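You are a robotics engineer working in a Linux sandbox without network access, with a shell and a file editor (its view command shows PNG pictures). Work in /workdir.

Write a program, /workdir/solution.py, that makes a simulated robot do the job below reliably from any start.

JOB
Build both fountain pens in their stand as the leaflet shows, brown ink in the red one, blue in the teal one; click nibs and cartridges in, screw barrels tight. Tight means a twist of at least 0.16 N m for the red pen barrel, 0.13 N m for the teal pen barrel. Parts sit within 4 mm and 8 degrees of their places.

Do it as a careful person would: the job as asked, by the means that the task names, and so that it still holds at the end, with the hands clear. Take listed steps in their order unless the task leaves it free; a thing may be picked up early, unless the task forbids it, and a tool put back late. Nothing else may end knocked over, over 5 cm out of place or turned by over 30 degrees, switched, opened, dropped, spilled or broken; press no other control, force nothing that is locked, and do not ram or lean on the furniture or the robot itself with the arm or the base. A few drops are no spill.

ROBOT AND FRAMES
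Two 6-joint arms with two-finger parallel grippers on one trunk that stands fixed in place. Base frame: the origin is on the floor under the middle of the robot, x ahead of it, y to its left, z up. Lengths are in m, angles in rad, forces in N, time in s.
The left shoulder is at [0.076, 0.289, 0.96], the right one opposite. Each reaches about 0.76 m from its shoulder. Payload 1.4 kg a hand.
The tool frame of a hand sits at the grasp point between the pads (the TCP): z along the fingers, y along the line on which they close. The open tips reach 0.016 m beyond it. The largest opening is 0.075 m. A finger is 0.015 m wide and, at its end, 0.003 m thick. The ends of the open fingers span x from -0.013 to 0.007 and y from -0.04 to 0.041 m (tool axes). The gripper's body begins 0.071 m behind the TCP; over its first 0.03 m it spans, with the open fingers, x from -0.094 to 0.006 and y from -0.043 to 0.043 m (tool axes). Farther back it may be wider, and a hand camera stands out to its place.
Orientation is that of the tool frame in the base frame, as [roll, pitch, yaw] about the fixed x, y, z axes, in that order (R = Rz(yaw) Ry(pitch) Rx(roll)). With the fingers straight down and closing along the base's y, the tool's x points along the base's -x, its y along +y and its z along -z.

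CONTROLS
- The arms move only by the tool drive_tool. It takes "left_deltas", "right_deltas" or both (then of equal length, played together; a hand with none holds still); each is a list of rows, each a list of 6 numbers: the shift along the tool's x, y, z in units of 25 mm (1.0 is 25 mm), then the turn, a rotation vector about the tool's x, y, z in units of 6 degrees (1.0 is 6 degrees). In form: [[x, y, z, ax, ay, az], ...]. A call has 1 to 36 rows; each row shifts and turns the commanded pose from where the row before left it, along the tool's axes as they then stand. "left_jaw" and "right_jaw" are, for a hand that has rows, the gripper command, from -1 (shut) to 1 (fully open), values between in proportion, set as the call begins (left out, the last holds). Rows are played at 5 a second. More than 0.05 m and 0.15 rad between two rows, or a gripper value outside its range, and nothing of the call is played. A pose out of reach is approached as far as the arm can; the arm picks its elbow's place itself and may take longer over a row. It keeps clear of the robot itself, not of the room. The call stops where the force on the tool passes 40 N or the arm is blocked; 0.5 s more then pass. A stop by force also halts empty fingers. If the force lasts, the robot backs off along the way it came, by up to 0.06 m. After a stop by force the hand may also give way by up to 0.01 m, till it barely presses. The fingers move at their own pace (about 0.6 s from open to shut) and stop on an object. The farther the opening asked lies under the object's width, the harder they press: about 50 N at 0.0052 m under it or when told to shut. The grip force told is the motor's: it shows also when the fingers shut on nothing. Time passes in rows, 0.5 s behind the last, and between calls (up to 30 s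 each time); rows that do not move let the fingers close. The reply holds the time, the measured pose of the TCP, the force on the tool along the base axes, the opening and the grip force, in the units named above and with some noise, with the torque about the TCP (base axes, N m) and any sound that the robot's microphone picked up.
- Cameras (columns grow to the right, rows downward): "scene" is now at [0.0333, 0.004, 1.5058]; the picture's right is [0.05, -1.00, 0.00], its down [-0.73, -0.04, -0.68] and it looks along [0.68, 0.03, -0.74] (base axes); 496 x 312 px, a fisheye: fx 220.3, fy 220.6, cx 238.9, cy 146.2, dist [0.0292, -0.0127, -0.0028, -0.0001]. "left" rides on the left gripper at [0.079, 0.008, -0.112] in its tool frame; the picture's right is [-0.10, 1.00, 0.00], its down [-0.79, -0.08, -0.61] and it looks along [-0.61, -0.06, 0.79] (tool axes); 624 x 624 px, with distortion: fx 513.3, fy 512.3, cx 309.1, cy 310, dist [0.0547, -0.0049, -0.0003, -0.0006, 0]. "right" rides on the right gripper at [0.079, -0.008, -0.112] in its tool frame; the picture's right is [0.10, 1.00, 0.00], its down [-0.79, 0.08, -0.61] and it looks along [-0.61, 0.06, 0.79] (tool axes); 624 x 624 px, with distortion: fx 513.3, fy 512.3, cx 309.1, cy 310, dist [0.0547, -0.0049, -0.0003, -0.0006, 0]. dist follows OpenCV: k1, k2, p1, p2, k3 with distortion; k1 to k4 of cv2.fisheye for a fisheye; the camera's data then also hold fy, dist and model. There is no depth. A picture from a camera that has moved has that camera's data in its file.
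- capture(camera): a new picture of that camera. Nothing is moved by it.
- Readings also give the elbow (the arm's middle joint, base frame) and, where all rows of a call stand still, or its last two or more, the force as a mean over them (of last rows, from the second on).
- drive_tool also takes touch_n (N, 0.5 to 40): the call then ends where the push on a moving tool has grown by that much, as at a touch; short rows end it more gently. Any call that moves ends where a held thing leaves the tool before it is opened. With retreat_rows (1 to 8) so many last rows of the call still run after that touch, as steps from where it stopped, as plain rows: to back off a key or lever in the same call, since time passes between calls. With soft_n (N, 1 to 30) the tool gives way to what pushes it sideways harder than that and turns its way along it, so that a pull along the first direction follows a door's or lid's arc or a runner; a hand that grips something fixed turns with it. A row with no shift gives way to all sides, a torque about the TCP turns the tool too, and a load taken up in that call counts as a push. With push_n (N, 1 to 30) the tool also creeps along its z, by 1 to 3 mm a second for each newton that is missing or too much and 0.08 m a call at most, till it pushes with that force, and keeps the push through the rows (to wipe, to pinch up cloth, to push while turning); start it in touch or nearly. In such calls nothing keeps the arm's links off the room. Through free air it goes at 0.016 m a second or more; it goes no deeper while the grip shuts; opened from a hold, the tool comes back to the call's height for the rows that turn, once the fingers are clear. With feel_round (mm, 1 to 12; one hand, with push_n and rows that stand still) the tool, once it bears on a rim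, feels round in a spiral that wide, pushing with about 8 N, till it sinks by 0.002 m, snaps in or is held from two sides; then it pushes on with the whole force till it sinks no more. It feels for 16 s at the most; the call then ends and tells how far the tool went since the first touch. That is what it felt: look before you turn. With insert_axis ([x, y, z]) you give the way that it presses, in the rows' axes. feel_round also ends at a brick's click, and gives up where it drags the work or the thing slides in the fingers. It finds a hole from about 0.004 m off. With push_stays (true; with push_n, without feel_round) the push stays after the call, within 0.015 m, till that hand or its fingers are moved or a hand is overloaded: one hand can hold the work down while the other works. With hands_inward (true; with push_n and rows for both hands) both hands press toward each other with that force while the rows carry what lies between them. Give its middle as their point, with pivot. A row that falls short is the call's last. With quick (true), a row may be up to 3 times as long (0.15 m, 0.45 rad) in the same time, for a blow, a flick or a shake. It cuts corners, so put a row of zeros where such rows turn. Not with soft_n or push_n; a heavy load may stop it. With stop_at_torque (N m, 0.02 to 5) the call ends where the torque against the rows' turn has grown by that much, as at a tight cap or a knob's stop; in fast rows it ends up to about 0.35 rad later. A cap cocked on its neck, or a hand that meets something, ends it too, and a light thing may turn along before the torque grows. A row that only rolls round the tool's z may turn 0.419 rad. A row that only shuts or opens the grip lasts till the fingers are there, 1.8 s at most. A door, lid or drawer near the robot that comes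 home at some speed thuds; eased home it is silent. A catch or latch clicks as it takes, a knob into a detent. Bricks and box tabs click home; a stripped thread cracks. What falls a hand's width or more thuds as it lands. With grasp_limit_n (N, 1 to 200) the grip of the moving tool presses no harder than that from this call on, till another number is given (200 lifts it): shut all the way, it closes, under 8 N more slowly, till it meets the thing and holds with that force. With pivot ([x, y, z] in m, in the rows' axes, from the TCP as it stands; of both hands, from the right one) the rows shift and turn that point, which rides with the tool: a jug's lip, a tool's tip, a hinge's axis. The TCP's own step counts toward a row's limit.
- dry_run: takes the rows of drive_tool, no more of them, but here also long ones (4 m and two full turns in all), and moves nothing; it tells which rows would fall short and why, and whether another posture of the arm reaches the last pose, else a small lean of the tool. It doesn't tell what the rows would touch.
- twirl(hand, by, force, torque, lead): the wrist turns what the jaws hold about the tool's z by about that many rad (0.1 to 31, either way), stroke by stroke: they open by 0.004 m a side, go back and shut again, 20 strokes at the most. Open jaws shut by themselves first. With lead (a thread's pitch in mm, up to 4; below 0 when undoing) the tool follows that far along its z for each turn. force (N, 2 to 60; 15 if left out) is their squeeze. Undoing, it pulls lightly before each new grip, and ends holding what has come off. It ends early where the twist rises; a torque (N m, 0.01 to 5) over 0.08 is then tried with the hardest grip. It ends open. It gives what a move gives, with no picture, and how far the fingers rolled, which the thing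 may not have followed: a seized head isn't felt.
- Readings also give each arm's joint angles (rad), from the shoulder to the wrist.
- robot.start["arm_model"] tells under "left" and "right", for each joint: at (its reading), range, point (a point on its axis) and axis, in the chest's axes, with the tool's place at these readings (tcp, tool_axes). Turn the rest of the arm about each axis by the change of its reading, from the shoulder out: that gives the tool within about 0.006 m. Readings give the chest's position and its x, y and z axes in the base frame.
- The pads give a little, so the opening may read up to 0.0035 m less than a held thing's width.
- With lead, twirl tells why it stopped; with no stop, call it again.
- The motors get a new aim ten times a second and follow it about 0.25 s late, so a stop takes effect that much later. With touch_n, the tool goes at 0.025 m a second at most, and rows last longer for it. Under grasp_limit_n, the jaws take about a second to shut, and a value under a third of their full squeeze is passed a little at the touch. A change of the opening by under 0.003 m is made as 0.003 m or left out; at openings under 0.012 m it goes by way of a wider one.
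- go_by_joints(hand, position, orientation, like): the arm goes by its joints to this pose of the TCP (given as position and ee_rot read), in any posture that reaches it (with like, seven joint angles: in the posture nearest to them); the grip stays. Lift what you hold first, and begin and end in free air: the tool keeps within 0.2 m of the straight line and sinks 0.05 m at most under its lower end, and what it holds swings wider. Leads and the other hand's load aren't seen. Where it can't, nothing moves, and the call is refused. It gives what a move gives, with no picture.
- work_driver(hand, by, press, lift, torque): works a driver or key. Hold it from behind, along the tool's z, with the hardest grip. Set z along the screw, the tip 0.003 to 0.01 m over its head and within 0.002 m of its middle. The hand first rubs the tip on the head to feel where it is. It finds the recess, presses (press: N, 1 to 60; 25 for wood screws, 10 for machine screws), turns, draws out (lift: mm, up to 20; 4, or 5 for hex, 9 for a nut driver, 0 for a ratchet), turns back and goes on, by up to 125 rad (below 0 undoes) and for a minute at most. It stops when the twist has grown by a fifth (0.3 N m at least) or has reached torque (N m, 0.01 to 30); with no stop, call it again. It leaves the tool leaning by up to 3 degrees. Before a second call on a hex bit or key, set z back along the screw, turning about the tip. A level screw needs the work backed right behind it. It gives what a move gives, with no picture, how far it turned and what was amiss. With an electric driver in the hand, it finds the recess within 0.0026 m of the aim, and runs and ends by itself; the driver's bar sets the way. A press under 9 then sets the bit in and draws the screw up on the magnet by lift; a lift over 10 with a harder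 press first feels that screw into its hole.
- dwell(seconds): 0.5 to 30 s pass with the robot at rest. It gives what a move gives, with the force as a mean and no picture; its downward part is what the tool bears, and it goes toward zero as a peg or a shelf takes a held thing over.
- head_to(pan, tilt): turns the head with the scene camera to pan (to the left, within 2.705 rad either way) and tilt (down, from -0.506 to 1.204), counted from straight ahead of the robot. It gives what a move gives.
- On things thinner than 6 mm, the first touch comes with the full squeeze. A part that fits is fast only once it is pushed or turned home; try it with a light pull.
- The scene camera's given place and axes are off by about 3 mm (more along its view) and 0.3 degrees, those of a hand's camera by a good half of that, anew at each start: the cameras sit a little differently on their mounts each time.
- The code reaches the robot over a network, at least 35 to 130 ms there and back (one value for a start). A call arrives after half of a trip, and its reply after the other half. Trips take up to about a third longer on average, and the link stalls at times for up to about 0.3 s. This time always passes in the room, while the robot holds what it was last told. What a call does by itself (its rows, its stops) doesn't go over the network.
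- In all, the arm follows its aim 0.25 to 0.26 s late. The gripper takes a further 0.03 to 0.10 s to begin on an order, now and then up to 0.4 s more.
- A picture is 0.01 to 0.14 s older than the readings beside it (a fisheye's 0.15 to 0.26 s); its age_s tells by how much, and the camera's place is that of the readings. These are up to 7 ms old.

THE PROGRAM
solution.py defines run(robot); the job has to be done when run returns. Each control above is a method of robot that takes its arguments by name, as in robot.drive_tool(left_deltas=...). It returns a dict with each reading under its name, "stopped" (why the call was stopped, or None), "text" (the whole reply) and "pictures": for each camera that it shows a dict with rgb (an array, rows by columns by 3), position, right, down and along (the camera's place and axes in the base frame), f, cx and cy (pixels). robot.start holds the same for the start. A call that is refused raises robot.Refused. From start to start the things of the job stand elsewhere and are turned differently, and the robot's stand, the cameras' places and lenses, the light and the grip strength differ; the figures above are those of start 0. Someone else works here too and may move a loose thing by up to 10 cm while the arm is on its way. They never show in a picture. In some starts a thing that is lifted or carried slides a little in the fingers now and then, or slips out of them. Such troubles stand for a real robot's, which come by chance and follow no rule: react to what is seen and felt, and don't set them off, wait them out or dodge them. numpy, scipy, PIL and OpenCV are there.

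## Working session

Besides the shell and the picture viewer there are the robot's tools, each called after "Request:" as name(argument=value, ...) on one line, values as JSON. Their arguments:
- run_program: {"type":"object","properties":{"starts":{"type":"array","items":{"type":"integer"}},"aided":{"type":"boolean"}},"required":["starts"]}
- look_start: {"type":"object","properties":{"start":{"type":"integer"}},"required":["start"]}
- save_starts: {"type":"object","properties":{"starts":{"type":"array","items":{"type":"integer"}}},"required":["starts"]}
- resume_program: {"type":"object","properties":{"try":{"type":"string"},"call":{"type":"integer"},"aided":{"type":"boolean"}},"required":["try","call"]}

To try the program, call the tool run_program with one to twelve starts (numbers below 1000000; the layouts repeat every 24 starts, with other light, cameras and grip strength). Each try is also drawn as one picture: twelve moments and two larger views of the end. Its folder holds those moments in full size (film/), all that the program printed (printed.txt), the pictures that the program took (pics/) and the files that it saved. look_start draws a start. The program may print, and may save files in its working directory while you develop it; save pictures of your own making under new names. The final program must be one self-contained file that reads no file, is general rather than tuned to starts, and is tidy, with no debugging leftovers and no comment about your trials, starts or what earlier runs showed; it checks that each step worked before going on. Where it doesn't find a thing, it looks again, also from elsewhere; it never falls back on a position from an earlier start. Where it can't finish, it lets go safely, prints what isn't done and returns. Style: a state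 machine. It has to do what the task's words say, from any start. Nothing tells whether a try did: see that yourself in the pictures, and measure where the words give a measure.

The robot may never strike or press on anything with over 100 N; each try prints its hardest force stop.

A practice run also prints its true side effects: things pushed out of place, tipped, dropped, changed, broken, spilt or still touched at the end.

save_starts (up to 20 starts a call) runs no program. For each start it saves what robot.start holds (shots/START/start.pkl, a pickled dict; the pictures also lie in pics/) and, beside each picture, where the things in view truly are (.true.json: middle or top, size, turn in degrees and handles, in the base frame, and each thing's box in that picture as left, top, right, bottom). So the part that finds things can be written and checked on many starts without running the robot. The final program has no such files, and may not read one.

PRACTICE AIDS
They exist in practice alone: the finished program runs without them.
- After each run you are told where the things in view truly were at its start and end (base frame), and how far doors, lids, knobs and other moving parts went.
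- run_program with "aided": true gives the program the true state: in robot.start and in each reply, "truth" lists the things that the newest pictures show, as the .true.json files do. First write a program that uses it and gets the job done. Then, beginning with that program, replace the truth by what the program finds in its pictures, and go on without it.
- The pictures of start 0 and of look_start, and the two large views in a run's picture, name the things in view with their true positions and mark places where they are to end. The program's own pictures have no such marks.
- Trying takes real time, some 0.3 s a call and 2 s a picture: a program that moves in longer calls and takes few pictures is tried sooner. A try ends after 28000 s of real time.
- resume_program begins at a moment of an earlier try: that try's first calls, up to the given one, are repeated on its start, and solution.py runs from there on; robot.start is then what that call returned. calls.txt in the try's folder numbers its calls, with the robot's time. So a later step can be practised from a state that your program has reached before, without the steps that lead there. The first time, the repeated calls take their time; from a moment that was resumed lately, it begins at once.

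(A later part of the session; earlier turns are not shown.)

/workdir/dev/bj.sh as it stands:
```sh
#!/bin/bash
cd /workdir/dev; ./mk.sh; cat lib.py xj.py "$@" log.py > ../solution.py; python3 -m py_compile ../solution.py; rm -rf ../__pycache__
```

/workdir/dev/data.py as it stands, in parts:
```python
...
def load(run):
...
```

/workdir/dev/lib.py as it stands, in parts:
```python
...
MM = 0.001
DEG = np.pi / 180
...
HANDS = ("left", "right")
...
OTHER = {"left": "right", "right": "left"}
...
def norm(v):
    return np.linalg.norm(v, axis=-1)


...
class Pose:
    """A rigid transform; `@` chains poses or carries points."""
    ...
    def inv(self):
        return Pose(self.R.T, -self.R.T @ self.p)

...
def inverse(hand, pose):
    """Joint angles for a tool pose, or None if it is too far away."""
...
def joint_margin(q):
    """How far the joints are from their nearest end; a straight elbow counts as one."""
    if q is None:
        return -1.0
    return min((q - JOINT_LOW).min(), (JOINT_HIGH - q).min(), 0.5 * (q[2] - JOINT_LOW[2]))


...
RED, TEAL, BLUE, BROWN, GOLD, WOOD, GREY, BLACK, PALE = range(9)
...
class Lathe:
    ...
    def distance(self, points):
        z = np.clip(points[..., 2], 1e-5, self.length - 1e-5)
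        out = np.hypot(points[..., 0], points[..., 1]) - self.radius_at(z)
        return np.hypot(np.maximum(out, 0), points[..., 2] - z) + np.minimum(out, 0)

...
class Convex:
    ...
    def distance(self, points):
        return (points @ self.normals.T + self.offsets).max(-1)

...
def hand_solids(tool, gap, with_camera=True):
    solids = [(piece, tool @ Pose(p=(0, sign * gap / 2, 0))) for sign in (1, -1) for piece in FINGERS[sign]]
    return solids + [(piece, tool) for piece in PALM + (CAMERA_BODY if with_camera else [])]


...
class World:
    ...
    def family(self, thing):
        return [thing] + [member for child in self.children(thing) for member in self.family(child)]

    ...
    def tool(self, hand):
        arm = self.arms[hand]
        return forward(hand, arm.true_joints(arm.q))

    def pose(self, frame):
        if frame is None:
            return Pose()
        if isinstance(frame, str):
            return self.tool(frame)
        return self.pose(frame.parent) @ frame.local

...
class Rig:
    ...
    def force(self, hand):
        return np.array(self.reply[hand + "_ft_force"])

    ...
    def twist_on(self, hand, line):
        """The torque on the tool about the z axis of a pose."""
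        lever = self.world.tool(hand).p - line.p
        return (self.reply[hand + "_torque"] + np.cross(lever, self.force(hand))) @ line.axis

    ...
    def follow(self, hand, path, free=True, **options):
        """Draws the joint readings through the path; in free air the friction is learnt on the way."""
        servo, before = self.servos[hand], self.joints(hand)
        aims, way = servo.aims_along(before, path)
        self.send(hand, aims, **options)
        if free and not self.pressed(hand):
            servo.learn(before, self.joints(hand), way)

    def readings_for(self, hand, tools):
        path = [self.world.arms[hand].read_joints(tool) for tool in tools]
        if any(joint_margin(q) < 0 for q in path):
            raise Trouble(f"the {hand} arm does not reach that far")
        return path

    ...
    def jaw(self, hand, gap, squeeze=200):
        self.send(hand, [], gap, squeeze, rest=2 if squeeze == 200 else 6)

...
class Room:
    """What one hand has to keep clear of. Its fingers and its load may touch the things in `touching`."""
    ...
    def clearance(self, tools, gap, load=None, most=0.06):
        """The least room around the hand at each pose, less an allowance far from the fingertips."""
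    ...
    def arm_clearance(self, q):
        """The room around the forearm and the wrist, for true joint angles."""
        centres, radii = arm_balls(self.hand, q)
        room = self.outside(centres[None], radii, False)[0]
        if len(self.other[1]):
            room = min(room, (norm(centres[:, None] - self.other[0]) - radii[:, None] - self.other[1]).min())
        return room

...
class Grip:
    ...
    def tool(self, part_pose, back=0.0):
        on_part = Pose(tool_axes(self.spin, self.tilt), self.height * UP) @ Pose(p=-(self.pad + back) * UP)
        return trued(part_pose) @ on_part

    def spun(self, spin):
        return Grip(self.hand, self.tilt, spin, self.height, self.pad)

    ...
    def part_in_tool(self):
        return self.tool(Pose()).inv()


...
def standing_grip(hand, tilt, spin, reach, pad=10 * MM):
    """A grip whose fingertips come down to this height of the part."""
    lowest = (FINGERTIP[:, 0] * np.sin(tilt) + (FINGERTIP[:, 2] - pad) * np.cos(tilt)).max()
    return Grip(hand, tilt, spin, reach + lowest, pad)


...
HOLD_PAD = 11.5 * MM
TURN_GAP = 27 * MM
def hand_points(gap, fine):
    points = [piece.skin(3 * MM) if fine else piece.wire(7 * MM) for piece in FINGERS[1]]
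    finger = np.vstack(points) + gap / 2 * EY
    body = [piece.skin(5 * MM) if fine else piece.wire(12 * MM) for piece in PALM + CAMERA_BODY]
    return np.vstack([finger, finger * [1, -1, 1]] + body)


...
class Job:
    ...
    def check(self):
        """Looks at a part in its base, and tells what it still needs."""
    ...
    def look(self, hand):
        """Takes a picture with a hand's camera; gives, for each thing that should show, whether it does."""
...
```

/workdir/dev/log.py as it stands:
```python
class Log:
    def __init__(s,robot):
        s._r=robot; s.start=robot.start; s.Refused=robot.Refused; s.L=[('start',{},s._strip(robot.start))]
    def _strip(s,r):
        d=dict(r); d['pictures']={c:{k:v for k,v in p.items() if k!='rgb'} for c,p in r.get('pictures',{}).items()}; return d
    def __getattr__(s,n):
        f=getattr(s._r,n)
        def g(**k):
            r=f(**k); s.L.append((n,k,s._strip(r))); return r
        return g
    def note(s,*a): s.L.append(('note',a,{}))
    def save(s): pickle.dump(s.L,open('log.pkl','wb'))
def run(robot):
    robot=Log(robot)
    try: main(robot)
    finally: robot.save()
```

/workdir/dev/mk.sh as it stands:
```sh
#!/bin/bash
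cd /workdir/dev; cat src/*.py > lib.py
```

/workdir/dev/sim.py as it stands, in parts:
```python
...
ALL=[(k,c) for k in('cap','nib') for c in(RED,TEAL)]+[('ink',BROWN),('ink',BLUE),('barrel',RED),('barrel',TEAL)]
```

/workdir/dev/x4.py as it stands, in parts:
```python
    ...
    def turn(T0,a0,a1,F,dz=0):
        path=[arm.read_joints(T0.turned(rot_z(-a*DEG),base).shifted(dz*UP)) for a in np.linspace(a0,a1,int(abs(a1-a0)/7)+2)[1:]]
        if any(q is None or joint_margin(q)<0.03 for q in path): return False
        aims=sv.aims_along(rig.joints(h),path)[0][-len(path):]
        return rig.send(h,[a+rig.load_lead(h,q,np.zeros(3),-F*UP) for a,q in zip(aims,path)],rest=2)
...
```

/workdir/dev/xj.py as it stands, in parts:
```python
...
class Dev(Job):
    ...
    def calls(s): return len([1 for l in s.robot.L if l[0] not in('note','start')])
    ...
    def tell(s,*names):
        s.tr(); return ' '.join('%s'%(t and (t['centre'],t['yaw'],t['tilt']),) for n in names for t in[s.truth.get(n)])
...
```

```bash
cd /workdir; head -8 runs/018_start0/printed.txt | cut -c1-400
cd dev; cat > y1.py <<'E'
DONE=['red cap','teal cap','red nib section','brown cartridge']; LOOSE=['red barrel']
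class J(Dev):
    def choose(s):
        s.part=[p for p in s.bench.parts if p.name=='red barrel'][0]
        return s.check
    def recover(s): raise KeyboardInterrupt
    def strokes(s,barrel,turn,angle):
        world,rig,hand=s.world,s.rig,turn.hand; o=OTHER[hand]
        spins=np.linspace(turn.spin,turn.spin-angle,int(angle/(6*DEG))+1)
        def say(tag):
            pen=world.pose(barrel); r=rig.reply
            print(tag,'c',s.calls(),'tw %.3f %.3f'%(rig.twist_on(hand,pen),rig.twist_on(o,pen)),'F',rig.force(hand).round(),rig.force(o).round(),r[hand+'_finger_gap'],r[hand+'_grasp_force'],s.tell('red pen barrel','red desk pen cap'),rig.sounds)
        G=[12]*14+[16,20,25,30,40,200,200]; k=0; high=0
        total=0
        while k<len(G):
            pen=world.pose(barrel)
            path=rig.readings_for(hand,[turn.spun(spin).tool(pen) for spin in spins])
            m=len(path)//2
            if total==0:
                rig.follow(hand,path[1:m+1],rest=2); say('dry half')
                rig.follow(hand,path[m+1:],rest=2); say('dry end'); s.look(hand); base=rig.twist_on(hand,pen)
                path=rig.readings_for(hand,[turn.spun(spin).tool(world.pose(barrel)) for spin in spins])
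                rig.follow(hand,path[-2::-1]); say('back')
            rig.jaw(hand,0,G[k]); say('shut %d'%G[k])
            rig.follow(hand,path[1:m+1],free=False,rest=2); say('  half')
            rig.follow(hand,path[m+1:],free=False,rest=2); say('  end ')
            s.robot.capture(camera='scene'); print('      ',s.tell('red pen barrel','red desk pen cap'))
            tw=rig.twist_on(hand,pen); total+=angle
            if k<13: k=k if total<5*np.pi else 14
            else: k+=1
            if 'crack' in rig.sounds: break
            rig.follow(hand,path[-2::-1],gap=TURN_GAP,wait=3)
        s.look(o)
    def screw(s):
        Dev.screw(s); Dev.check(s); return s.finish
_sp=screwing_plans
def screwing_plans(w,cap):
    P=_sp(w,cap)
    print([(p[0].hand,round(p[0].tilt/DEG),round(p[0].spin/DEG),round(p[1].tilt/DEG),round(p[1].spin/DEG),round(p[2]/DEG)) for p in P[:10]])
    return P
JOB=J
E
./bj.sh y1.py
```

```text
left off [-2.16  3.23 -0.99] [ 1.16 -0.24 -0.08]
--- 36 70 {'stopped': None, 'text': 'every row is in reach', 'every row is in reach': ''}
[(6, '46.9 a[ 104.  -18. -106.] b[-52. -16. -34.]'), (11, '42.4 a[ 104.   22. -106.] b[-75.  24. -47.]'), (16, '36.6 a[ 104.   15. -106.] b[-83.  17. -49.]'), (21, '30.8 a[ 104.   22. -106.] b[-92.  25. -52.]'), (26, '25.4 a[ 104.   22. -106.] b[-94.  25. -53.]'), (31, '22.3 a[ 7. 13.  2.] b[ 7. 16. 16.]'), (36, '13.6 a[ 7. 11.  4.] b[ 6. 13. 16.]')]
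--- 36 40 {'stopped': None, 'text': 'every row is in reach', 'every row is in reach': ''}
[(6, '34.5 a[ 104.   15. -106.] b[-52.  30. -34.]'), (11, '31.0 a[ 104.   15. -106.] b[-68.  34. -44.]'), (16, '25.3 a[ 104.   15. -106.] b[-74.  35. -46.]'), (21, '19.6 a[ 104.   11. -106.] b[-83.  36. -49.]'), (26, '14.0 a[ 104.   11. -106.] b[-89.  37. -51.]'), (31, '9.5 a[ 104.   11. -106.] b[-94.  37. -53.]'), (36, '9.7 a[ 7. 11. -1.] b[ 7. 16. 16.]')]
--- 50 70 {'stopped': None, 'text': 'every row is in reach', 'every row is in reach': ''}
[(6, '61.6 a[ 104.  -18. -106.] b[-41. -15. -24.]'), (11, '56.9 a[  8.  12. -19.] b[ 7. 16. 16.]'), (16, '48.0 a[  8.  13. -13.] b[ 7. 16. 16.]'), (21, '39.1 a[  7.  13. -10.] b[ 7. 16. 16.]'), (26, '30.2 a[ 7. 13. -4.] b[ 7. 16. 16.]'), (31, '21.4 a[ 7. 13. -1.] b[ 7. 16. 16.]'), (36, '12.7 a[ 7. 11.  4.] b[ 7. 16. 16.]')]
--- 65 70 {'stopped': None, 'text': 'every row is in reach', 'every row is in reach': ''}
```

Request:
resume_program(try="013_start21", call=446, aided=true)

```text
start 21: the program ran to its end; ended at 1278 s after 182 calls; force stops 0; side effects: none; picture: runs/019_start21/film.png
truly, at the start (base frame, m): pen stand middle [0.444, 0.015, 0.756], turned -98.0 degrees; teal desk pen cap middle [0.442, -0.204, 0.794], turned -2.0 degrees; red nib section middle [0.424, -0.118, 0.748], turned 139.0 degrees; brown ink cartridge middle [0.392, -0.203, 0.793], turned -2.0 degrees; red pen barrel middle [0.523, 0.227, 0.823], turned -2.0 degrees; blue ink cartridge middle [0.423, 0.231, 0.793], turned -2.0 degrees; teal pen barrel middle [0.492, -0.206, 0.823], turned -2.0 degrees; pen part holder middle [0.417, -0.203, 0.772], turned -2.0 degrees; pen part holder middle [0.448, 0.23, 0.772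], turned -2.0 degrees; pen leaflet middle [0.647, -0.041, 0.873], turned -96.0 degrees
truly, at the end (base frame, m): pen stand middle [0.444, 0.014, 0.756], turned -98.0 degrees; red desk pen cap middle [0.451, 0.059, 0.778], turned 155.0 degrees; teal desk pen cap middle [0.438, -0.03, 0.778], turned 21.0 degrees; red nib section middle [0.451, 0.059, 0.8], turned -30.0 degrees; red pen barrel middle [0.451, 0.059, 0.857], turned 95.0 degrees; teal nib section middle [0.34, 0.083, 0.748], turned -169.0 degrees; teal pen barrel middle [0.492, -0.206, 0.823], turned -2.0 degrees; pen part holder middle [0.448, 0.23, 0.772], turned -2.0 degrees; pen part holder middle [0.417, -0.204, 0.772], turned -2.0 degrees
) 
  end  c 142 tw 0.309 -0.198 F [ 7.  4. -1.] [-0.  0.  5.] 0.0152 23.9 ([0.449, 0.052, 0.857], 122.0, 4) ([0.45, 0.058, 0.778], 163.0, 4) 
       ([0.449, 0.052, 0.857], 122.0, 4) ([0.45, 0.058, 0.778], 163.0, 4)
shut 30 c 146 tw -0.039 -0.086 F [-6. -1.  1.] [-0.  2.  3.] 0.015 29.1 ([0.45, 0.052, 0.857], 123.0, 4) ([0.451, 0.058, 0.778], 163.0, 4) 
  half c 147 tw 0.344 -0.261 F [ 7.  3. -3.] [-1.  2.  4.] 0.0148 27.8 ([0.449, 0.052, 0.857], 116.0, 4) ([0.45, 0.058, 0.778], 162.0, 4) 
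  end  c 148 tw 0.355 -0.211 F [ 8.  5. -1.] [-1.  2.  3.] 0.0148 28.3 ([0.448, 0.052, 0.857], 115.0, 4) ([0.45, 0.058, 0.778], 162.0, 4) 
       ([0.448, 0.052, 0.857], 115.0, 4) ([0.45, 0.058, 0.778], 162.0, 4)
shut 40 c 152 tw -0.201 -0.021 F [-10.  -2.   0.] [-0.  0.  3.] 0.0146 35.6 ([0.45, 0.052, 0.857], 116.0, 4) ([0.451, 0.058, 0.778], 162.0, 4) 
  half c 153 tw 0.395 -0.212 F [ 7.  3. -1.] [-0.  2.  4.] 0.0146 34.9 ([0.449, 0.053, 0.857], 112.0, 4) ([0.45, 0.058, 0.778], 162.0, 4) 
  end  c 154 tw 0.374 -0.190 F [7. 4. 1.] [-0.  1.  4.] 0.0146 35.3 ([0.449, 0.053, 0.857], 111.0, 4) ([0.45, 0.058, 0.778], 162.0, 4) 
       ([0.449, 0.053, 0.857], 111.0, 4) ([0.45, 0.058, 0.778], 162.0, 4)
shut 200 c 158 tw -0.096 -0.092 F [-8. -2.  1.] [-0.  1.  4.] 0.0146 50.0 ([0.449, 0.053, 0.857], 112.0, 4) ([0.45, 0.058, 0.778], 162.0, 4) 
  half c 159 tw 0.491 -0.363 F [ 8.  2. -2.] [1. 3. 4.] 0.0148 49.7 ([0.448, 0.053, 0.857], 93.0, 4) ([0.45, 0.058, 0.778], 154.0, 4) 
  end  c 160 tw 0.536 -0.373 F [7. 2. 0.] [-0.  1.  4.] 0.0148 50.3 ([0.447, 0.053, 0.857], 93.0, 4) ([0.45, 0.058, 0.778], 154.0, 4) 
       ([0.447, 0.053, 0.857], 93.0, 4) ([0.45, 0.058, 0.778], 154.0, 4)
shut 200 c 164 tw -0.140 -0.042 F [-8. -1.  2.] [-0.  1.  4.] 0.0148 50.0 ([0.449, 0.052, 0.857], 94.0, 4) ([0.45, 0.058, 0.778], 155.0, 4) 
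  half c 165 tw 0.488 -0.386 F [ 7.  2. -3.] [0. 2. 3.] 0.0148 50.2 ([0.448, 0.053, 0.857], 93.0, 4) ([0.45, 0.058, 0.778], 154.0, 4) 
  end  c 166 tw 0.568 -0.401 F [7. 3. 0.] [1. 2. 3.] 0.0146 50.0 ([0.447, 0.053, 0.857], 92.0, 4) ([0.45, 0.058, 0.778], 154.0, 4) 
       ([0.447, 0.053, 0.857], 92.0, 4) ([0.45, 0.058, 0.778], 154.0, 4)
  look 9 l d [ 2.3  5.4 -1.6] redbar:85 teanib:56 sta:12
  look 10 l d [-3.5 -4.5 -0.7] redbar:92 sta:98 teanib:48 rednib:90
  look 11 r d [-2.2  0.8  0.2] redbar:75 hol:90 rednib:80
check red barrel [-0.13 -0.07  1.09]
== finish red barrel  call 178 t 1256 cpu 12
Not done: red barrel, teal nib section, blue cartridge, teal barrel
```

```bash
cd /workdir; grep -v '^       ' runs/019_start21/printed.txt | sed -e 's/0\.4[45][0-9]*, 0\.0[0-9]*, //g' | cut -c1-150 | tail -n +13 | awk 'NR<28 || !/half/' | head -80
```

```text
== check red barrel  call 8 t 711 cpu 1
  look 1 l d [-4.5  5.2  4.5] redbar:79 sta:100 hol:79 teabar:96 teacap:83 rednib:86
check red barrel [ 0.1  -0.58  1.45]
== screw red barrel  call 11 t 720 cpu 1
[('left', -45, 70, 65, 100, 60), ('left', -45, 80, 65, 110, 60), ('left', -45, 70, 65, 90, 50), ('left', -45, 80, 65, 100, 50), ('left', -45, 90, 65, 
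plan left -45.0 70.0 0.0627175144212722 65.0 100.0 59.99999999999999
  look 2 l d [-1.3  0.6 -2.1] redbar:94 sta:83 teanib:55 rednib:77
  look 3 l d [-0.3  3.4 -0.5] redbar:81 sta:86 teanib:65 redcap:84 rednib:77
  look 4 l d [-0.8  2.2 -0.5] redbar:67 sta:82 teanib:54 teacap:91
  look 5 r d [-2.5  2.9  2.8] redbar:84 hol:79
  look 6 r d [-0.3  2.8 -0.7] redbar:80 hol:75
  look 7 r d [-0.4  1.2  0. ] redbar:79 hol:74 rednib:40
dry half c 34 tw 0.168 -0.064 F [ 6.  2. -3.] [-1.  1.  5.] 0.0264 0.1 ([0.859], 79.0, 1) ([0.778], 163.0, 1) 
dry end c 35 tw 0.123 -0.045 F [ 5.  3. -3.] [-0.  1.  5.] 0.0264 0.0 ([0.859], 79.0, 1) ([0.778], 163.0, 1) 
  look 8 r d [-4.   0.2 -0.8] redbar:68 rednib:8 redcap:75
back c 37 tw -0.167 -0.060 F [-10.  -1.   1.] [0. 1. 4.] 0.0264 0.1 ([0.859], 79.0, 1) ([0.778], 163.0, 1) 
shut 12 c 38 tw -0.156 -0.043 F [-5. -1.  2.] [0. 2. 5.] 0.015 13.1 ([0.859], 79.0, 1) ([0.778], 163.0, 1) 
  half c 39 tw 0.233 -0.108 F [ 6.  2. -1.] [-0.  2.  4.] 0.015 13.0 ([0.859], 54.0, 1) ([0.778], 163.0, 1) 
  end  c 40 tw 0.206 -0.069 F [5. 1. 0.] [0. 2. 4.] 0.0148 12.8 ([0.859], 29.0, 1) ([0.778], 163.0, 1) 
shut 12 c 44 tw -0.183 0.034 F [-9. -2.  1.] [-0.  2.  4.] 0.0152 12.8 ([0.859], 29.0, 1) ([0.778], 163.0, 1) 
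  half c 45 tw 0.177 -0.102 F [ 6.  2. -2.] [1. 1. 4.] 0.0152 12.2 ([0.859], 21.0, 1) ([0.778], 163.0, 1) 
  end  c 46 tw 0.206 -0.045 F [6. 4. 1.] [-0.  2.  4.] 0.0152 12.5 ([0.859], -3.0, 1) ([0.778], 163.0, 1) 
shut 12 c 50 tw -0.142 -0.030 F [-10.  -1.   1.] [0. 1. 4.] 0.0152 13.2 ([0.859], -3.0, 1) ([0.778], 163.0, 1) 
  half c 51 tw 0.179 -0.143 F [ 6.  3. -2.] [0. 3. 5.] 0.0152 13.1 ([0.859], -36.0, 1) ([0.778], 163.0, 1) 
  end  c 52 tw 0.167 -0.057 F [6. 3. 0.] [-2.  1.  4.] 0.0152 12.8 ([0.859], -63.0, 1) ([0.778], 163.0, 1) 
shut 12 c 56 tw -0.079 -0.049 F [-2. -0.  2.] [-0.  2.  4.] 0.0152 12.9 ([0.859], -63.0, 1) ([0.778], 163.0, 1) 
  half c 57 tw 0.217 -0.068 F [ 7.  2. -2.] [-0.  1.  4.] 0.0152 13.1 ([0.859], -96.0, 1) ([0.778], 163.0, 1) 
  end  c 58 tw 0.157 -0.078 F [7. 3. 0.] [-0.  2.  4.] 0.0152 12.5 ([0.859], -123.0, 1) ([0.778], 163.0, 1) 
shut 12 c 62 tw -0.136 -0.087 F [-7. -0.  1.] [2. 1. 3.] 0.0152 12.2 ([0.859], -123.0, 1) ([0.778], 163.0, 1) 
  end  c 64 tw 0.154 -0.079 F [ 7.  4. -0.] [0. 1. 6.] 0.0152 13.3 ([0.858], -179.0, 1) ([0.778], 163.0, 1) 
shut 12 c 68 tw -0.143 -0.055 F [-8. -0.  1.] [2. 2. 4.] 0.0152 12.7 ([0.858], -179.0, 1) ([0.778], 163.0, 1) 
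  end  c 70 tw 0.146 -0.042 F [ 8.  4. -1.] [1. 2. 4.] 0.0152 13.2 ([0.858], 123.0, 1) ([0.778], 163.0, 1) 
shut 12 c 74 tw -0.113 -0.087 F [-7.  0.  1.] [1. 1. 5.] 0.0152 12.5 ([0.858], 123.0, 1) ([0.778], 163.0, 1) 
  end  c 76 tw 0.150 -0.062 F [8. 4. 0.] [1. 1. 4.] 0.0152 13.1 ([0.858], 102.0, 1) ([0.778], 163.0, 1) 
shut 12 c 80 tw -0.159 -0.065 F [-9.  0. -0.] [1. 2. 4.] 0.0152 12.7 ([0.858], 102.0, 1) ([0.778], 163.0, 1) 
  end  c 82 tw 0.180 -0.055 F [ 8.  5. -0.] [-1.  2.  3.] 0.0152 13.1 ([0.858], 62.0, 2) ([0.778], 163.0, 2) 
shut 12 c 86 tw -0.102 -0.033 F [-3. -0.  1.] [0. 1. 4.] 0.0152 13.0 ([0.858], 62.0, 2) ([0.778], 163.0, 2) 
  end  c 88 tw 0.196 -0.048 F [8. 4. 1.] [-2.  2.  4.] 0.0152 13.1 ([0.858], 30.0, 3) ([0.778], 163.0, 3) 
shut 12 c 92 tw -0.173 -0.043 F [-9. -0.  0.] [1. 1. 4.] 0.0152 12.4 ([0.858], 30.0, 3) ([0.778], 163.0, 3) 
  end  c 94 tw 0.194 -0.084 F [7. 4. 0.] [-1.  1.  3.] 0.0152 12.7 ([0.858], -6.0, 3) ([0.778], 163.0, 3) 
shut 12 c 98 tw -0.034 -0.082 F [-6. -1.  1.] [0. 1. 4.] 0.0152 13.6 ([0.858], -6.0, 3) ([0.778], 163.0, 3) 
  end  c 100 tw 0.185 -0.065 F [7. 3. 0.] [-1.  1.  3.] 0.0152 15.1 ([0.858], -58.0, 4) ([0.778], 163.0, 3) 
shut 12 c 104 tw -0.112 -0.039 F [-4. -0.  2.] [-0.  0.  3.] 0.0152 12.4 ([0.858], -58.0, 3) ([0.778], 163.0, 3) 
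  end  c 106 tw 0.217 -0.049 F [8. 4. 0.] [0. 0. 4.] 0.0152 12.9 ([0.858], -95.0, 4) ([0.778], 163.0, 4) 
shut 12 c 110 tw -0.115 -0.089 F [-6. -1.  1.] [1. 1. 4.] 0.0152 13.3 ([0.858], -95.0, 4) ([0.778], 163.0, 4) 
  end  c 112 tw 0.214 -0.105 F [7. 4. 0.] [-1.  1.  3.] 0.0152 14.5 ([0.858], -146.0, 4) ([0.778], 163.0, 4) 
shut 12 c 116 tw -0.091 -0.063 F [-6. -2.  0.] [0. 2. 3.] 0.0152 12.6 ([0.858], -146.0, 4) ([0.778], 163.0, 4) 
  end  c 118 tw 0.220 -0.057 F [9. 5. 1.] [-1.  1.  4.] 0.0152 12.1 ([0.858], -157.0, 4) ([0.778], 163.0, 4) 
shut 12 c 122 tw -0.224 -0.046 F [-9. -1.  1.] [1. 2. 3.] 0.0152 13.5 ([0.858], -157.0, 4) ([0.778], 163.0, 4) 
  end  c 124 tw 0.238 -0.105 F [ 7.  2. -0.] [-1.  1.  4.] 0.0152 13.8 ([0.857], 155.0, 4) ([0.778], 163.0, 4) 
shut 16 c 128 tw -0.052 -0.154 F [-7. -1.  2.] [0. 1. 3.] 0.0154 13.7 ([0.857], 155.0, 4) ([0.778], 163.0, 4) 
  end  c 130 tw 0.201 -0.111 F [8. 3. 1.] [0. 1. 4.] 0.0154 15.5 ([0.857], 127.0, 4) ([0.778], 163.0, 4) 
shut 20 c 134 tw -0.152 -0.072 F [-10.  -2.   2.] [0. 1. 4.] 0.0152 17.4 ([0.857], 127.0, 4) ([0.778], 163.0, 4) 
  end  c 136 tw 0.206 -0.119 F [ 8.  4. -1.] [-1.  1.  4.] 0.0152 16.8 ([0.857], 125.0, 4) ([0.778], 163.0, 4) 
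shut 25 c 140 tw -0.182 -0.007 F [-9. -1.  1.] [1. 2. 4.] 0.0152 24.7 ([0.857], 125.0, 4) ([0.778], 163.0, 4) 
  end  c 142 tw 0.309 -0.198 F [ 7.  4. -1.] [-0.  0.  5.] 0.0152 23.9 ([0.857], 122.0, 4) ([0.778], 163.0, 4) 
shut 30 c 146 tw -0.039 -0.086 F [-6. -1.  1.] [-0.  2.  3.] 0.015 29.1 ([0.857], 123.0, 4) ([0.778], 163.0, 4) 
  end  c 148 tw 0.355 -0.211 F [ 8.  5. -1.] [-1.  2.  3.] 0.0148 28.3 ([0.857], 115.0, 4) ([0.778], 162.0, 4) 
shut 40 c 152 tw -0.201 -0.021 F [-10.  -2.   0.] [-0.  0.  3.] 0.0146 35.6 ([0.857], 116.0, 4) ([0.778], 162.0, 4) 
  end  c 154 tw 0.374 -0.190 F [7. 4. 1.] [-0.  1.  4.] 0.0146 35.3 ([0.857], 111.0, 4) ([0.778], 162.0, 4) 
shut 200 c 158 tw -0.096 -0.092 F [-8. -2.  1.] [-0.  1.  4.] 0.0146 50.0 ([0.857], 112.0, 4) ([0.778], 162.0, 4) 
  end  c 160 tw 0.536 -0.373 F [7. 2. 0.] [-0.  1.  4.] 0.0148 50.3 ([0.857], 93.0, 4) ([0.778], 154.0, 4) 
shut 200 c 164 tw -0.140 -0.042 F [-8. -1.  2.] [-0.  1.  4.] 0.0148 50.0 ([0.857], 94.0, 4) ([0.778], 155.0, 4) 
  end  c 166 tw 0.568 -0.401 F [7. 3. 0.] [1. 2. 3.] 0.0146 50.0 ([0.857], 92.0, 4) ([0.778], 154.0, 4) 
  look 9 l d [ 2.3  5.4 -1.6] redbar:85 teanib:56 sta:12
  look 10 l d [-3.5 -4.5 -0.7] redbar:92 sta:98 teanib:48 rednib:90
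  look 11 r d [-2.2  0.8  0.2] redbar:75 hol:90 rednib:80
check red barrel [-0.13 -0.07  1.09]
== finish red barrel  call 178 t 1256 cpu 12
Not done: red barrel, teal nib section, blue cartridge, teal barrel
```

View /workdir/runs/019_start21/film.png

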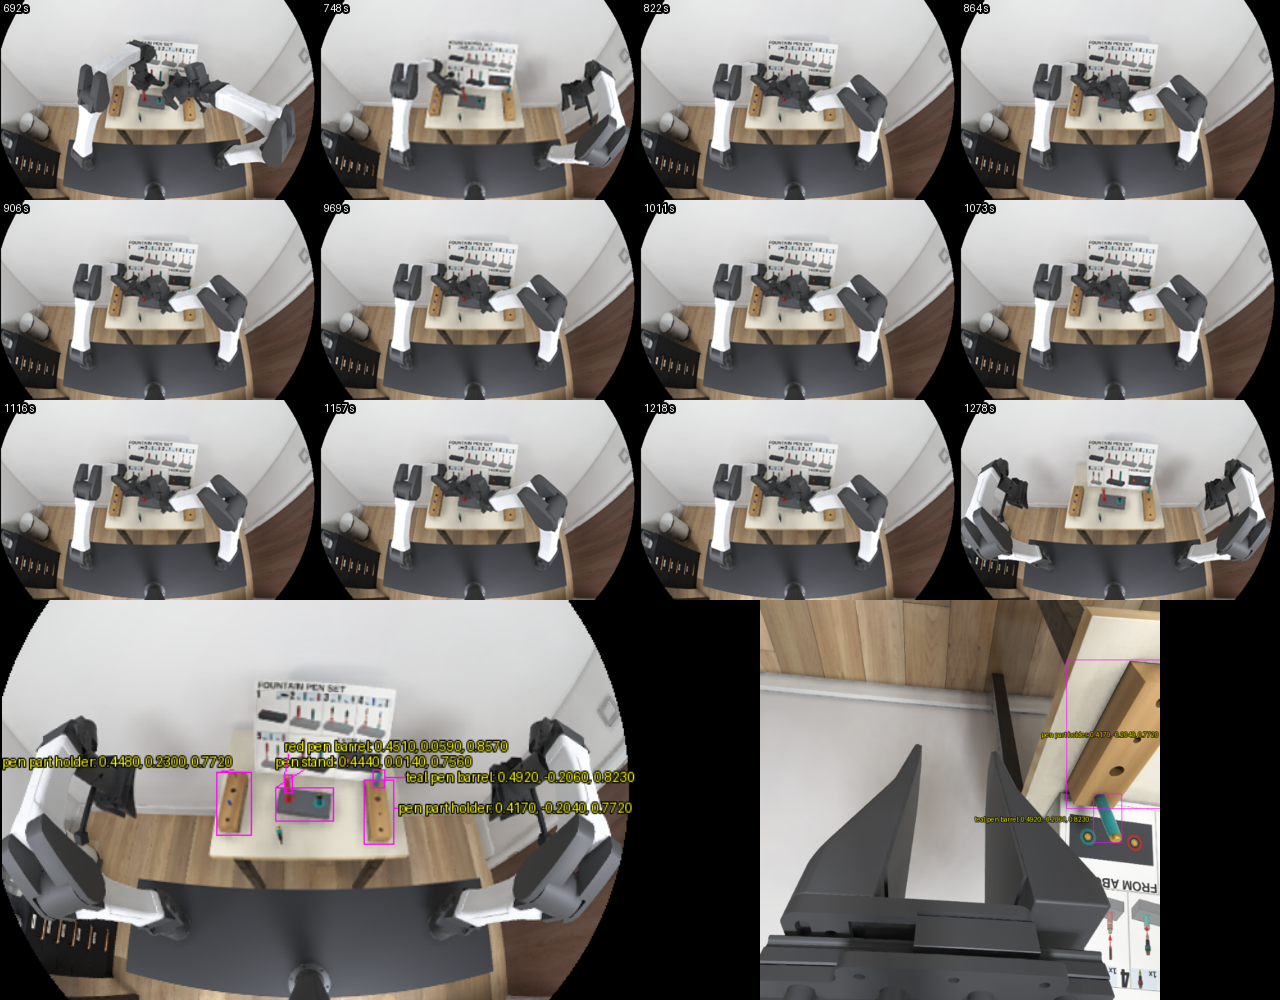

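```bash
cd /workdir
cd dev; export OMP_NUM_THREADS=1; cat > t.py <<'E'
from sim import *
import time,sys
from scipy import ndimage
HT=[-70,-62,-54,-45,-35,-25,50,57,64,70,76]; HR=[36,46,56,64]
TT=[-85,-70,-55,-40,-25,0,12,24,36,50,65,80,95,110]; TR=[90,112,128]
SP=np.arange(0,360,10)*DEG
pts=hand_points(15*MM,True); lo=pts.min(0)-0.03; vs=0.002
grid=np.stack(np.meshgrid(*[np.arange(a,b,vs) for a,b in zip(lo,pts.max(0)+0.03)],indexing='ij'),-1)
g=grid.reshape(-1,3); D=cKDTree(pts).query(g,distance_upper_bound=0.025)[0].clip(0,0.025)
for s,p in hand_solids(Pose(),15*MM): D[s.distance(p.inv()@g)<0]=-0.002
D=(D-0.015*norm(g)).reshape(grid.shape[:3]); D=np.pad(D,1,constant_values=0.02)
W=np.vstack([hand_points(TURN_GAP,False),hand_points(TURN_GAP,True)[::7]]); Wd=0.015*norm(W)
H=[(a,b) for a in HT for b in HR]; T=[(a,b) for a in TT for b in TR]
tab=np.zeros((len(H),len(T),36)); t=time.time()
for i,h in enumerate(H):
    A=standing_grip(None,h[0]*DEG,0,h[1]*MM,HOLD_PAD).part_in_tool()
    for j,tt in enumerate(T):
        for k in range(19):
            B=A@standing_grip(None,tt[0]*DEG,SP[k],tt[1]*MM).tool(Pose())
            ix=np.clip(np.round((B@W-lo)/vs).astype(int)+1,0,np.array(D.shape)-1)
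            tab[i,j,k]=tab[i,j,-k]=(D[ix[:,0],ix[:,1],ix[:,2]]-Wd).min()
print(time.time()-t,len(W))
pickle.dump((H,T,tab),open('tab.pkl','wb'))
E
python3 t.py
cat > t2.py <<'E'
from sim import *
import time,sys
H,T,tab=pickle.load(open('tab.pkl','rb')); SP=np.arange(0,360,10)*DEG
def rate(room,grips,pen,gap):
    tools=[g.tool(pen) for g in grips]; jm=np.array([joint_margin(inverse(room.hand,t)) for t in tools]); cl=np.full(len(tools),-1.0)
    f=np.flatnonzero(jm>0.03)
    for c in np.array_split(f,max(1,len(f)//100)):
        if len(c): cl[c]=room.clearance([tools[i] for i in c],gap,[],most=0.03)
    for i in np.flatnonzero(cl>0): cl[i]=min(cl[i],room.arm_clearance(inverse(room.hand,tools[i])))
    return jm/DEG,cl/MM
for n in range(24):
    w,P,Tr=world(n,ALL)
    for c in(RED,TEAL):
        cap=P['cap',c]; pen=Pose(p=w.pose(cap).p); res=[]
        for hand in HANDS:
            hj,hc=rate(Room(w,hand,w.family(cap),True),[standing_grip(hand,a*DEG,s,b*MM,HOLD_PAD) for a,b in H for s in SP],pen,TURN_GAP)
            tj,tc=rate(Room(w,OTHER[hand],w.family(cap),True),[standing_grip(OTHER[hand],a*DEG,s,b*MM) for a,b in T for s in SP],pen,TURN_GAP)
            hs=np.minimum(hj-1,hc); ts=np.minimum(tj-1,tc).reshape(len(T),36)
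            for i in np.flatnonzero(hs>0):
                b=np.roll(tab[i//36],i%36,1)/MM; x=np.minimum(np.minimum(ts,b),hs[i]); y=x
                for st in range(1,7):
                    y=np.minimum(y,np.roll(y,1,1))
                    if st in(2,6):
                        j=y.argmax(); res.append((st,round(y.flat[j],1),hand[0],H[i//36],i%36*10,T[j//36],j%36*10,'h %.0f %.0f'%(hj[i],hc[i])))
        print(n,c,pen.p[:2],*[str(max([r for r in res if r[0]==s],key=lambda r:r[1],default=(0,0))[1:]).replace('np.float64','').replace('np.int64','') for s in(2,6)])
E
python3 t2.py
```

```text
5.955993175506592 2538
0 0 [0.575 0.061] ((12.9), 'l', (-35, 56), (90), (80, 128), (40), 'h 15 17') ((2.6), 'l', (-45, 64), (90), (80, 128), (50), 'h 15 8')
0 1 [ 0.573 -0.029] ((9.4), 'r', (-35, 56), (270), (80, 128), (340), 'h 10 16') ((4.7), 'r', (-45, 64), (270), (80, 128), (10), 'h 11 6')
no holder 1 L
1 0 [0.545 0.009] ((13.4), 'l', (70, 64), (260), (65, 128), (90), 'h 17 17') ((12.0), 'l', (-62, 64), (80), (50, 112), (80), 'h 13 18')
1 1 [0.471 0.059] ((16.7), 'l', (-45, 46), (80), (65, 112), (80), 'h 26 19') ((16.7), 'l', (-45, 46), (80), (80, 112), (60), 'h 26 19')
2 0 [ 0.469 -0.082] ((16.7), 'l', (-62, 64), (70), (36, 128), (80), 'h 18 22') ((16.7), 'l', (-62, 64), (70), (50, 112), (90), 'h 18 22')
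2 1 [ 0.387 -0.044] ((16.7), 'l', (-62, 64), (60), (36, 128), (70), 'h 26 22') ((16.7), 'l', (-62, 64), (60), (50, 112), (70), 'h 26 22')
3 0 [0.344 0.097] ((16.7), 'l', (-35, 56), (70), (80, 128), (80), 'h 37 17') ((13.8), 'r', (-62, 56), (170), (0, 128), (10), 'h 19 14')
3 1 [0.416 0.043] ((16.7), 'r', (-45, 46), (290), (-40, 112), (80), 'h 20 21') ((13.6), 'l', (-35, 56), (70), (80, 128), (80), 'h 31 17')
4 0 [0.509 0.004] ((16.7), 'l', (-62, 64), (80), (36, 128), (90), 'h 19 22') ((16.7), 'l', (-62, 64), (80), (50, 128), (70), 'h 19 22')
4 1 [0.419 0.008] ((16.7), 'l', (-62, 64), (70), (36, 128), (80), 'h 26 22') ((16.7), 'l', (-62, 64), (70), (50, 112), (80), 'h 26 22')
5 0 [ 0.537 -0.071] ((16.7), 'r', (-35, 64), (280), (80, 128), (290), 'h 18 17') ((9.3), 'l', (70, 56), (260), (50, 128), (100), 'h 18 9')
5 1 [ 0.447 -0.065] ((16.7), 'l', (-62, 64), (70), (36, 128), (80), 'h 20 22') ((16.7), 'l', (-62, 64), (70), (50, 112), (80), 'h 20 22')
6 0 [0.479 0.032] ((16.7), 'l', (-45, 46), (80), (65, 112), (90), 'h 22 18') ((12.5), 'r', (-45, 64), (290), (65, 128), (320), 'h 20 13')
6 1 [0.389 0.02 ] ((16.7), 'l', (-54, 64), (70), (50, 128), (70), 'h 33 20') ((16.7), 'l', (-54, 64), (70), (65, 112), (80), 'h 33 20')
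7 0 [0.415 0.116] ((16.7), 'l', (-35, 56), (60), (80, 128), (70), 'h 26 18') ((13.6), 'l', (-35, 56), (50), (80, 128), (50), 'h 16 17')
7 1 [0.495 0.076] ((16.7), 'l', (-35, 56), (80), (80, 128), (90), 'h 27 17') ((13.6), 'l', (-35, 56), (70), (80, 128), (90), 'h 21 16')
8 0 [0.478 0.009] ((16.7), 'l', (-62, 64), (70), (36, 128), (80), 'h 19 18') ((16.7), 'l', (-62, 64), (70), (50, 112), (80), 'h 19 18')
8 1 [0.414 0.071] ((16.7), 'l', (-35, 64), (60), (80, 128), (70), 'h 28 17') ((13.6), 'l', (-35, 56), (50), (80, 128), (50), 'h 18 16')
9 0 [0.406 0.04 ] ((16.7), 'r', (-35, 56), (290), (80, 128), (300), 'h 18 18') ((13.4), 'l', (-54, 64), (80), (65, 112), (90), 'h 21 13')
9 1 [0.484 0.086] ((15.9), 'l', (-54, 56), (80), (50, 128), (80), 'h 31 18') ((13.6), 'l', (-54, 56), (70), (50, 128), (100), 'h 15 17')
no holder 10 R
10 0 [0.527 0.055] ((16.7), 'l', (-54, 64), (80), (50, 128), (80), 'h 20 20') ((11.1), 'l', (-54, 46), (80), (80, 128), (50), 'h 20 14')
10 1 [ 0.537 -0.035] ((14.0), 'r', (-45, 64), (280), (80, 128), (0), 'h 17 14') ((7.5), 'r', (-45, 56), (280), (65, 128), (320), 'h 17 10')
no holder 11 L
11 0 [ 0.547 -0.012] ((13.0), 'r', (70, 64), (100), (50, 128), (290), 'h 16 17') ((10.4), 'r', (-45, 56), (280), (80, 112), (340), 'h 11 11')
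11 1 [0.609 0.054] ((9.3), 'l', (70, 56), (270), (65, 128), (70), 'h 11 9') ((7.5), 'l', (70, 56), (270), (65, 128), (80), 'h 11 9')
12 0 [0.429 0.018] ((16.7), 'l', (-45, 46), (70), (65, 112), (70), 'h 31 17') ((14.5), 'l', (-45, 56), (70), (65, 128), (100), 'h 31 20')
12 1 [0.369 0.086] ((16.7), 'l', (-35, 56), (50), (80, 128), (60), 'h 27 17') ((13.6), 'l', (-35, 56), (40), (80, 128), (60), 'h 17 18')
13 0 [ 0.441 -0.061] ((16.7), 'l', (-62, 64), (70), (36, 128), (80), 'h 20 22') ((16.7), 'l', (-62, 64), (70), (50, 112), (80), 'h 20 22')
13 1 [ 0.525 -0.093] ((14.9), 'r', (-35, 56), (270), (80, 128), (280), 'h 18 18') ((9.3), 'l', (70, 56), (260), (50, 128), (100), 'h 21 9')
14 0 [0.405 0.107] ((16.7), 'l', (-35, 56), (60), (80, 128), (70), 'h 29 18') ((13.6), 'r', (-54, 56), (300), (50, 128), (330), 'h 22 14')
14 1 [0.315 0.117] ((16.7), 'l', (-35, 56), (60), (80, 128), (70), 'h 43 18') ((13.8), 'r', (-62, 56), (160), (0, 128), (0), 'h 18 14')
15 0 [0.57  0.011] ((8.0), 'l', (70, 56), (310), (65, 128), (90), 'h 46 9') ((5.3), 'l', (-54, 46), (90), (65, 128), (80), 'h 6 10')
15 1 [ 0.564 -0.079] ((13.1), 'r', (-35, 56), (270), (80, 128), (340), 'h 17 18') ((6.4), 'r', (-45, 64), (270), (80, 128), (10), 'h 18 6')
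16 0 [0.372 0.006] ((16.7), 'l', (-62, 64), (200), (-40, 112), (310), 'h 23 22') ((12.4), 'r', (-35, 56), (290), (80, 128), (0), 'h 20 18')
16 1 [0.438 0.068] ((16.7), 'l', (-54, 56), (70), (50, 128), (70), 'h 31 23') ((14.9), 'l', (-54, 46), (70), (50, 128), (100), 'h 31 15')
17 0 [0.534 0.048] ((8.8), 'l', (70, 56), (310), (65, 128), (100), 'h 39 9') ((6.4), 'r', (-45, 64), (280), (65, 128), (320), 'h 12 6')
17 1 [0.552 0.136] ((11.2), 'l', (-35, 56), (90), (80, 128), (30), 'h 24 16') ((5.6), 'l', (-45, 64), (80), (65, 128), (90), 'h 8 7')
18 0 [ 0.376 -0.055] ((16.7), 'l', (-62, 64), (60), (36, 128), (70), 'h 26 22') ((16.7), 'l', (-62, 64), (60), (50, 112), (70), 'h 26 22')
18 1 [ 0.45  -0.105] ((13.4), 'l', (70, 64), (250), (65, 128), (80), 'h 21 17') ((12.8), 'l', (-45, 46), (70), (65, 112), (100), 'h 14 20')
19 0 [0.44  0.011] ((14.9), 'r', (-35, 56), (290), (80, 128), (350), 'h 24 16') ((13.1), 'r', (-35, 56), (300), (80, 128), (10), 'h 23 17')
19 1 [0.46  0.099] ((16.7), 'l', (-54, 56), (70), (50, 112), (80), 'h 20 18') ((16.0), 'l', (-54, 46), (70), (50, 128), (100), 'h 21 16')
20 0 [ 0.446 -0.067] ((14.9), 'r', (-35, 56), (290), (80, 128), (350), 'h 33 16') ((10.1), 'r', (-35, 56), (300), (80, 128), (20), 'h 22 17')
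20 1 [0.446 0.023] ((16.7), 'l', (-45, 56), (60), (80, 128), (10), 'h 18 20') ((12.0), 'l', (-54, 64), (70), (80, 112), (40), 'h 30 12')
21 0 [0.45 0.06] ((16.7), 'l', (-45, 64), (80), (80, 128), (20), 'h 26 18') ((8.0), 'r', (-70, 64), (150), (0, 112), (70), 'h 15 8')
21 1 [ 0.438 -0.03 ] ((16.7), 'r', (-45, 64), (280), (80, 128), (0), 'h 20 18') ((12.2), 'r', (-45, 56), (290), (80, 128), (10), 'h 33 12')
22 0 [0.461 0.03 ] ((16.7), 'r', (-45, 64), (290), (80, 128), (0), 'h 25 19') ((14.6), 'r', (-45, 64), (290), (80, 128), (10), 'h 25 19')
22 1 [0.501 0.11 ] ((11.2), 'l', (-35, 56), (70), (80, 128), (10), 'h 18 16') ((7.1), 'l', (-45, 64), (70), (65, 128), (90), 'h 11 7')
23 0 [ 0.409 -0.02 ] ((16.7), 'l', (-62, 64), (70), (36, 128), (80), 'h 26 17') ((16.7), 'l', (-62, 64), (70), (50, 112), (110), 'h 26 17')
23 1 [ 0.319 -0.016] ((16.7), 'l', (-62, 64), (60), (-40, 112), (160), 'h 26 18') ((16.7), 'l', (-62, 64), (60), (50, 112), (70), 'h 26 18')
```

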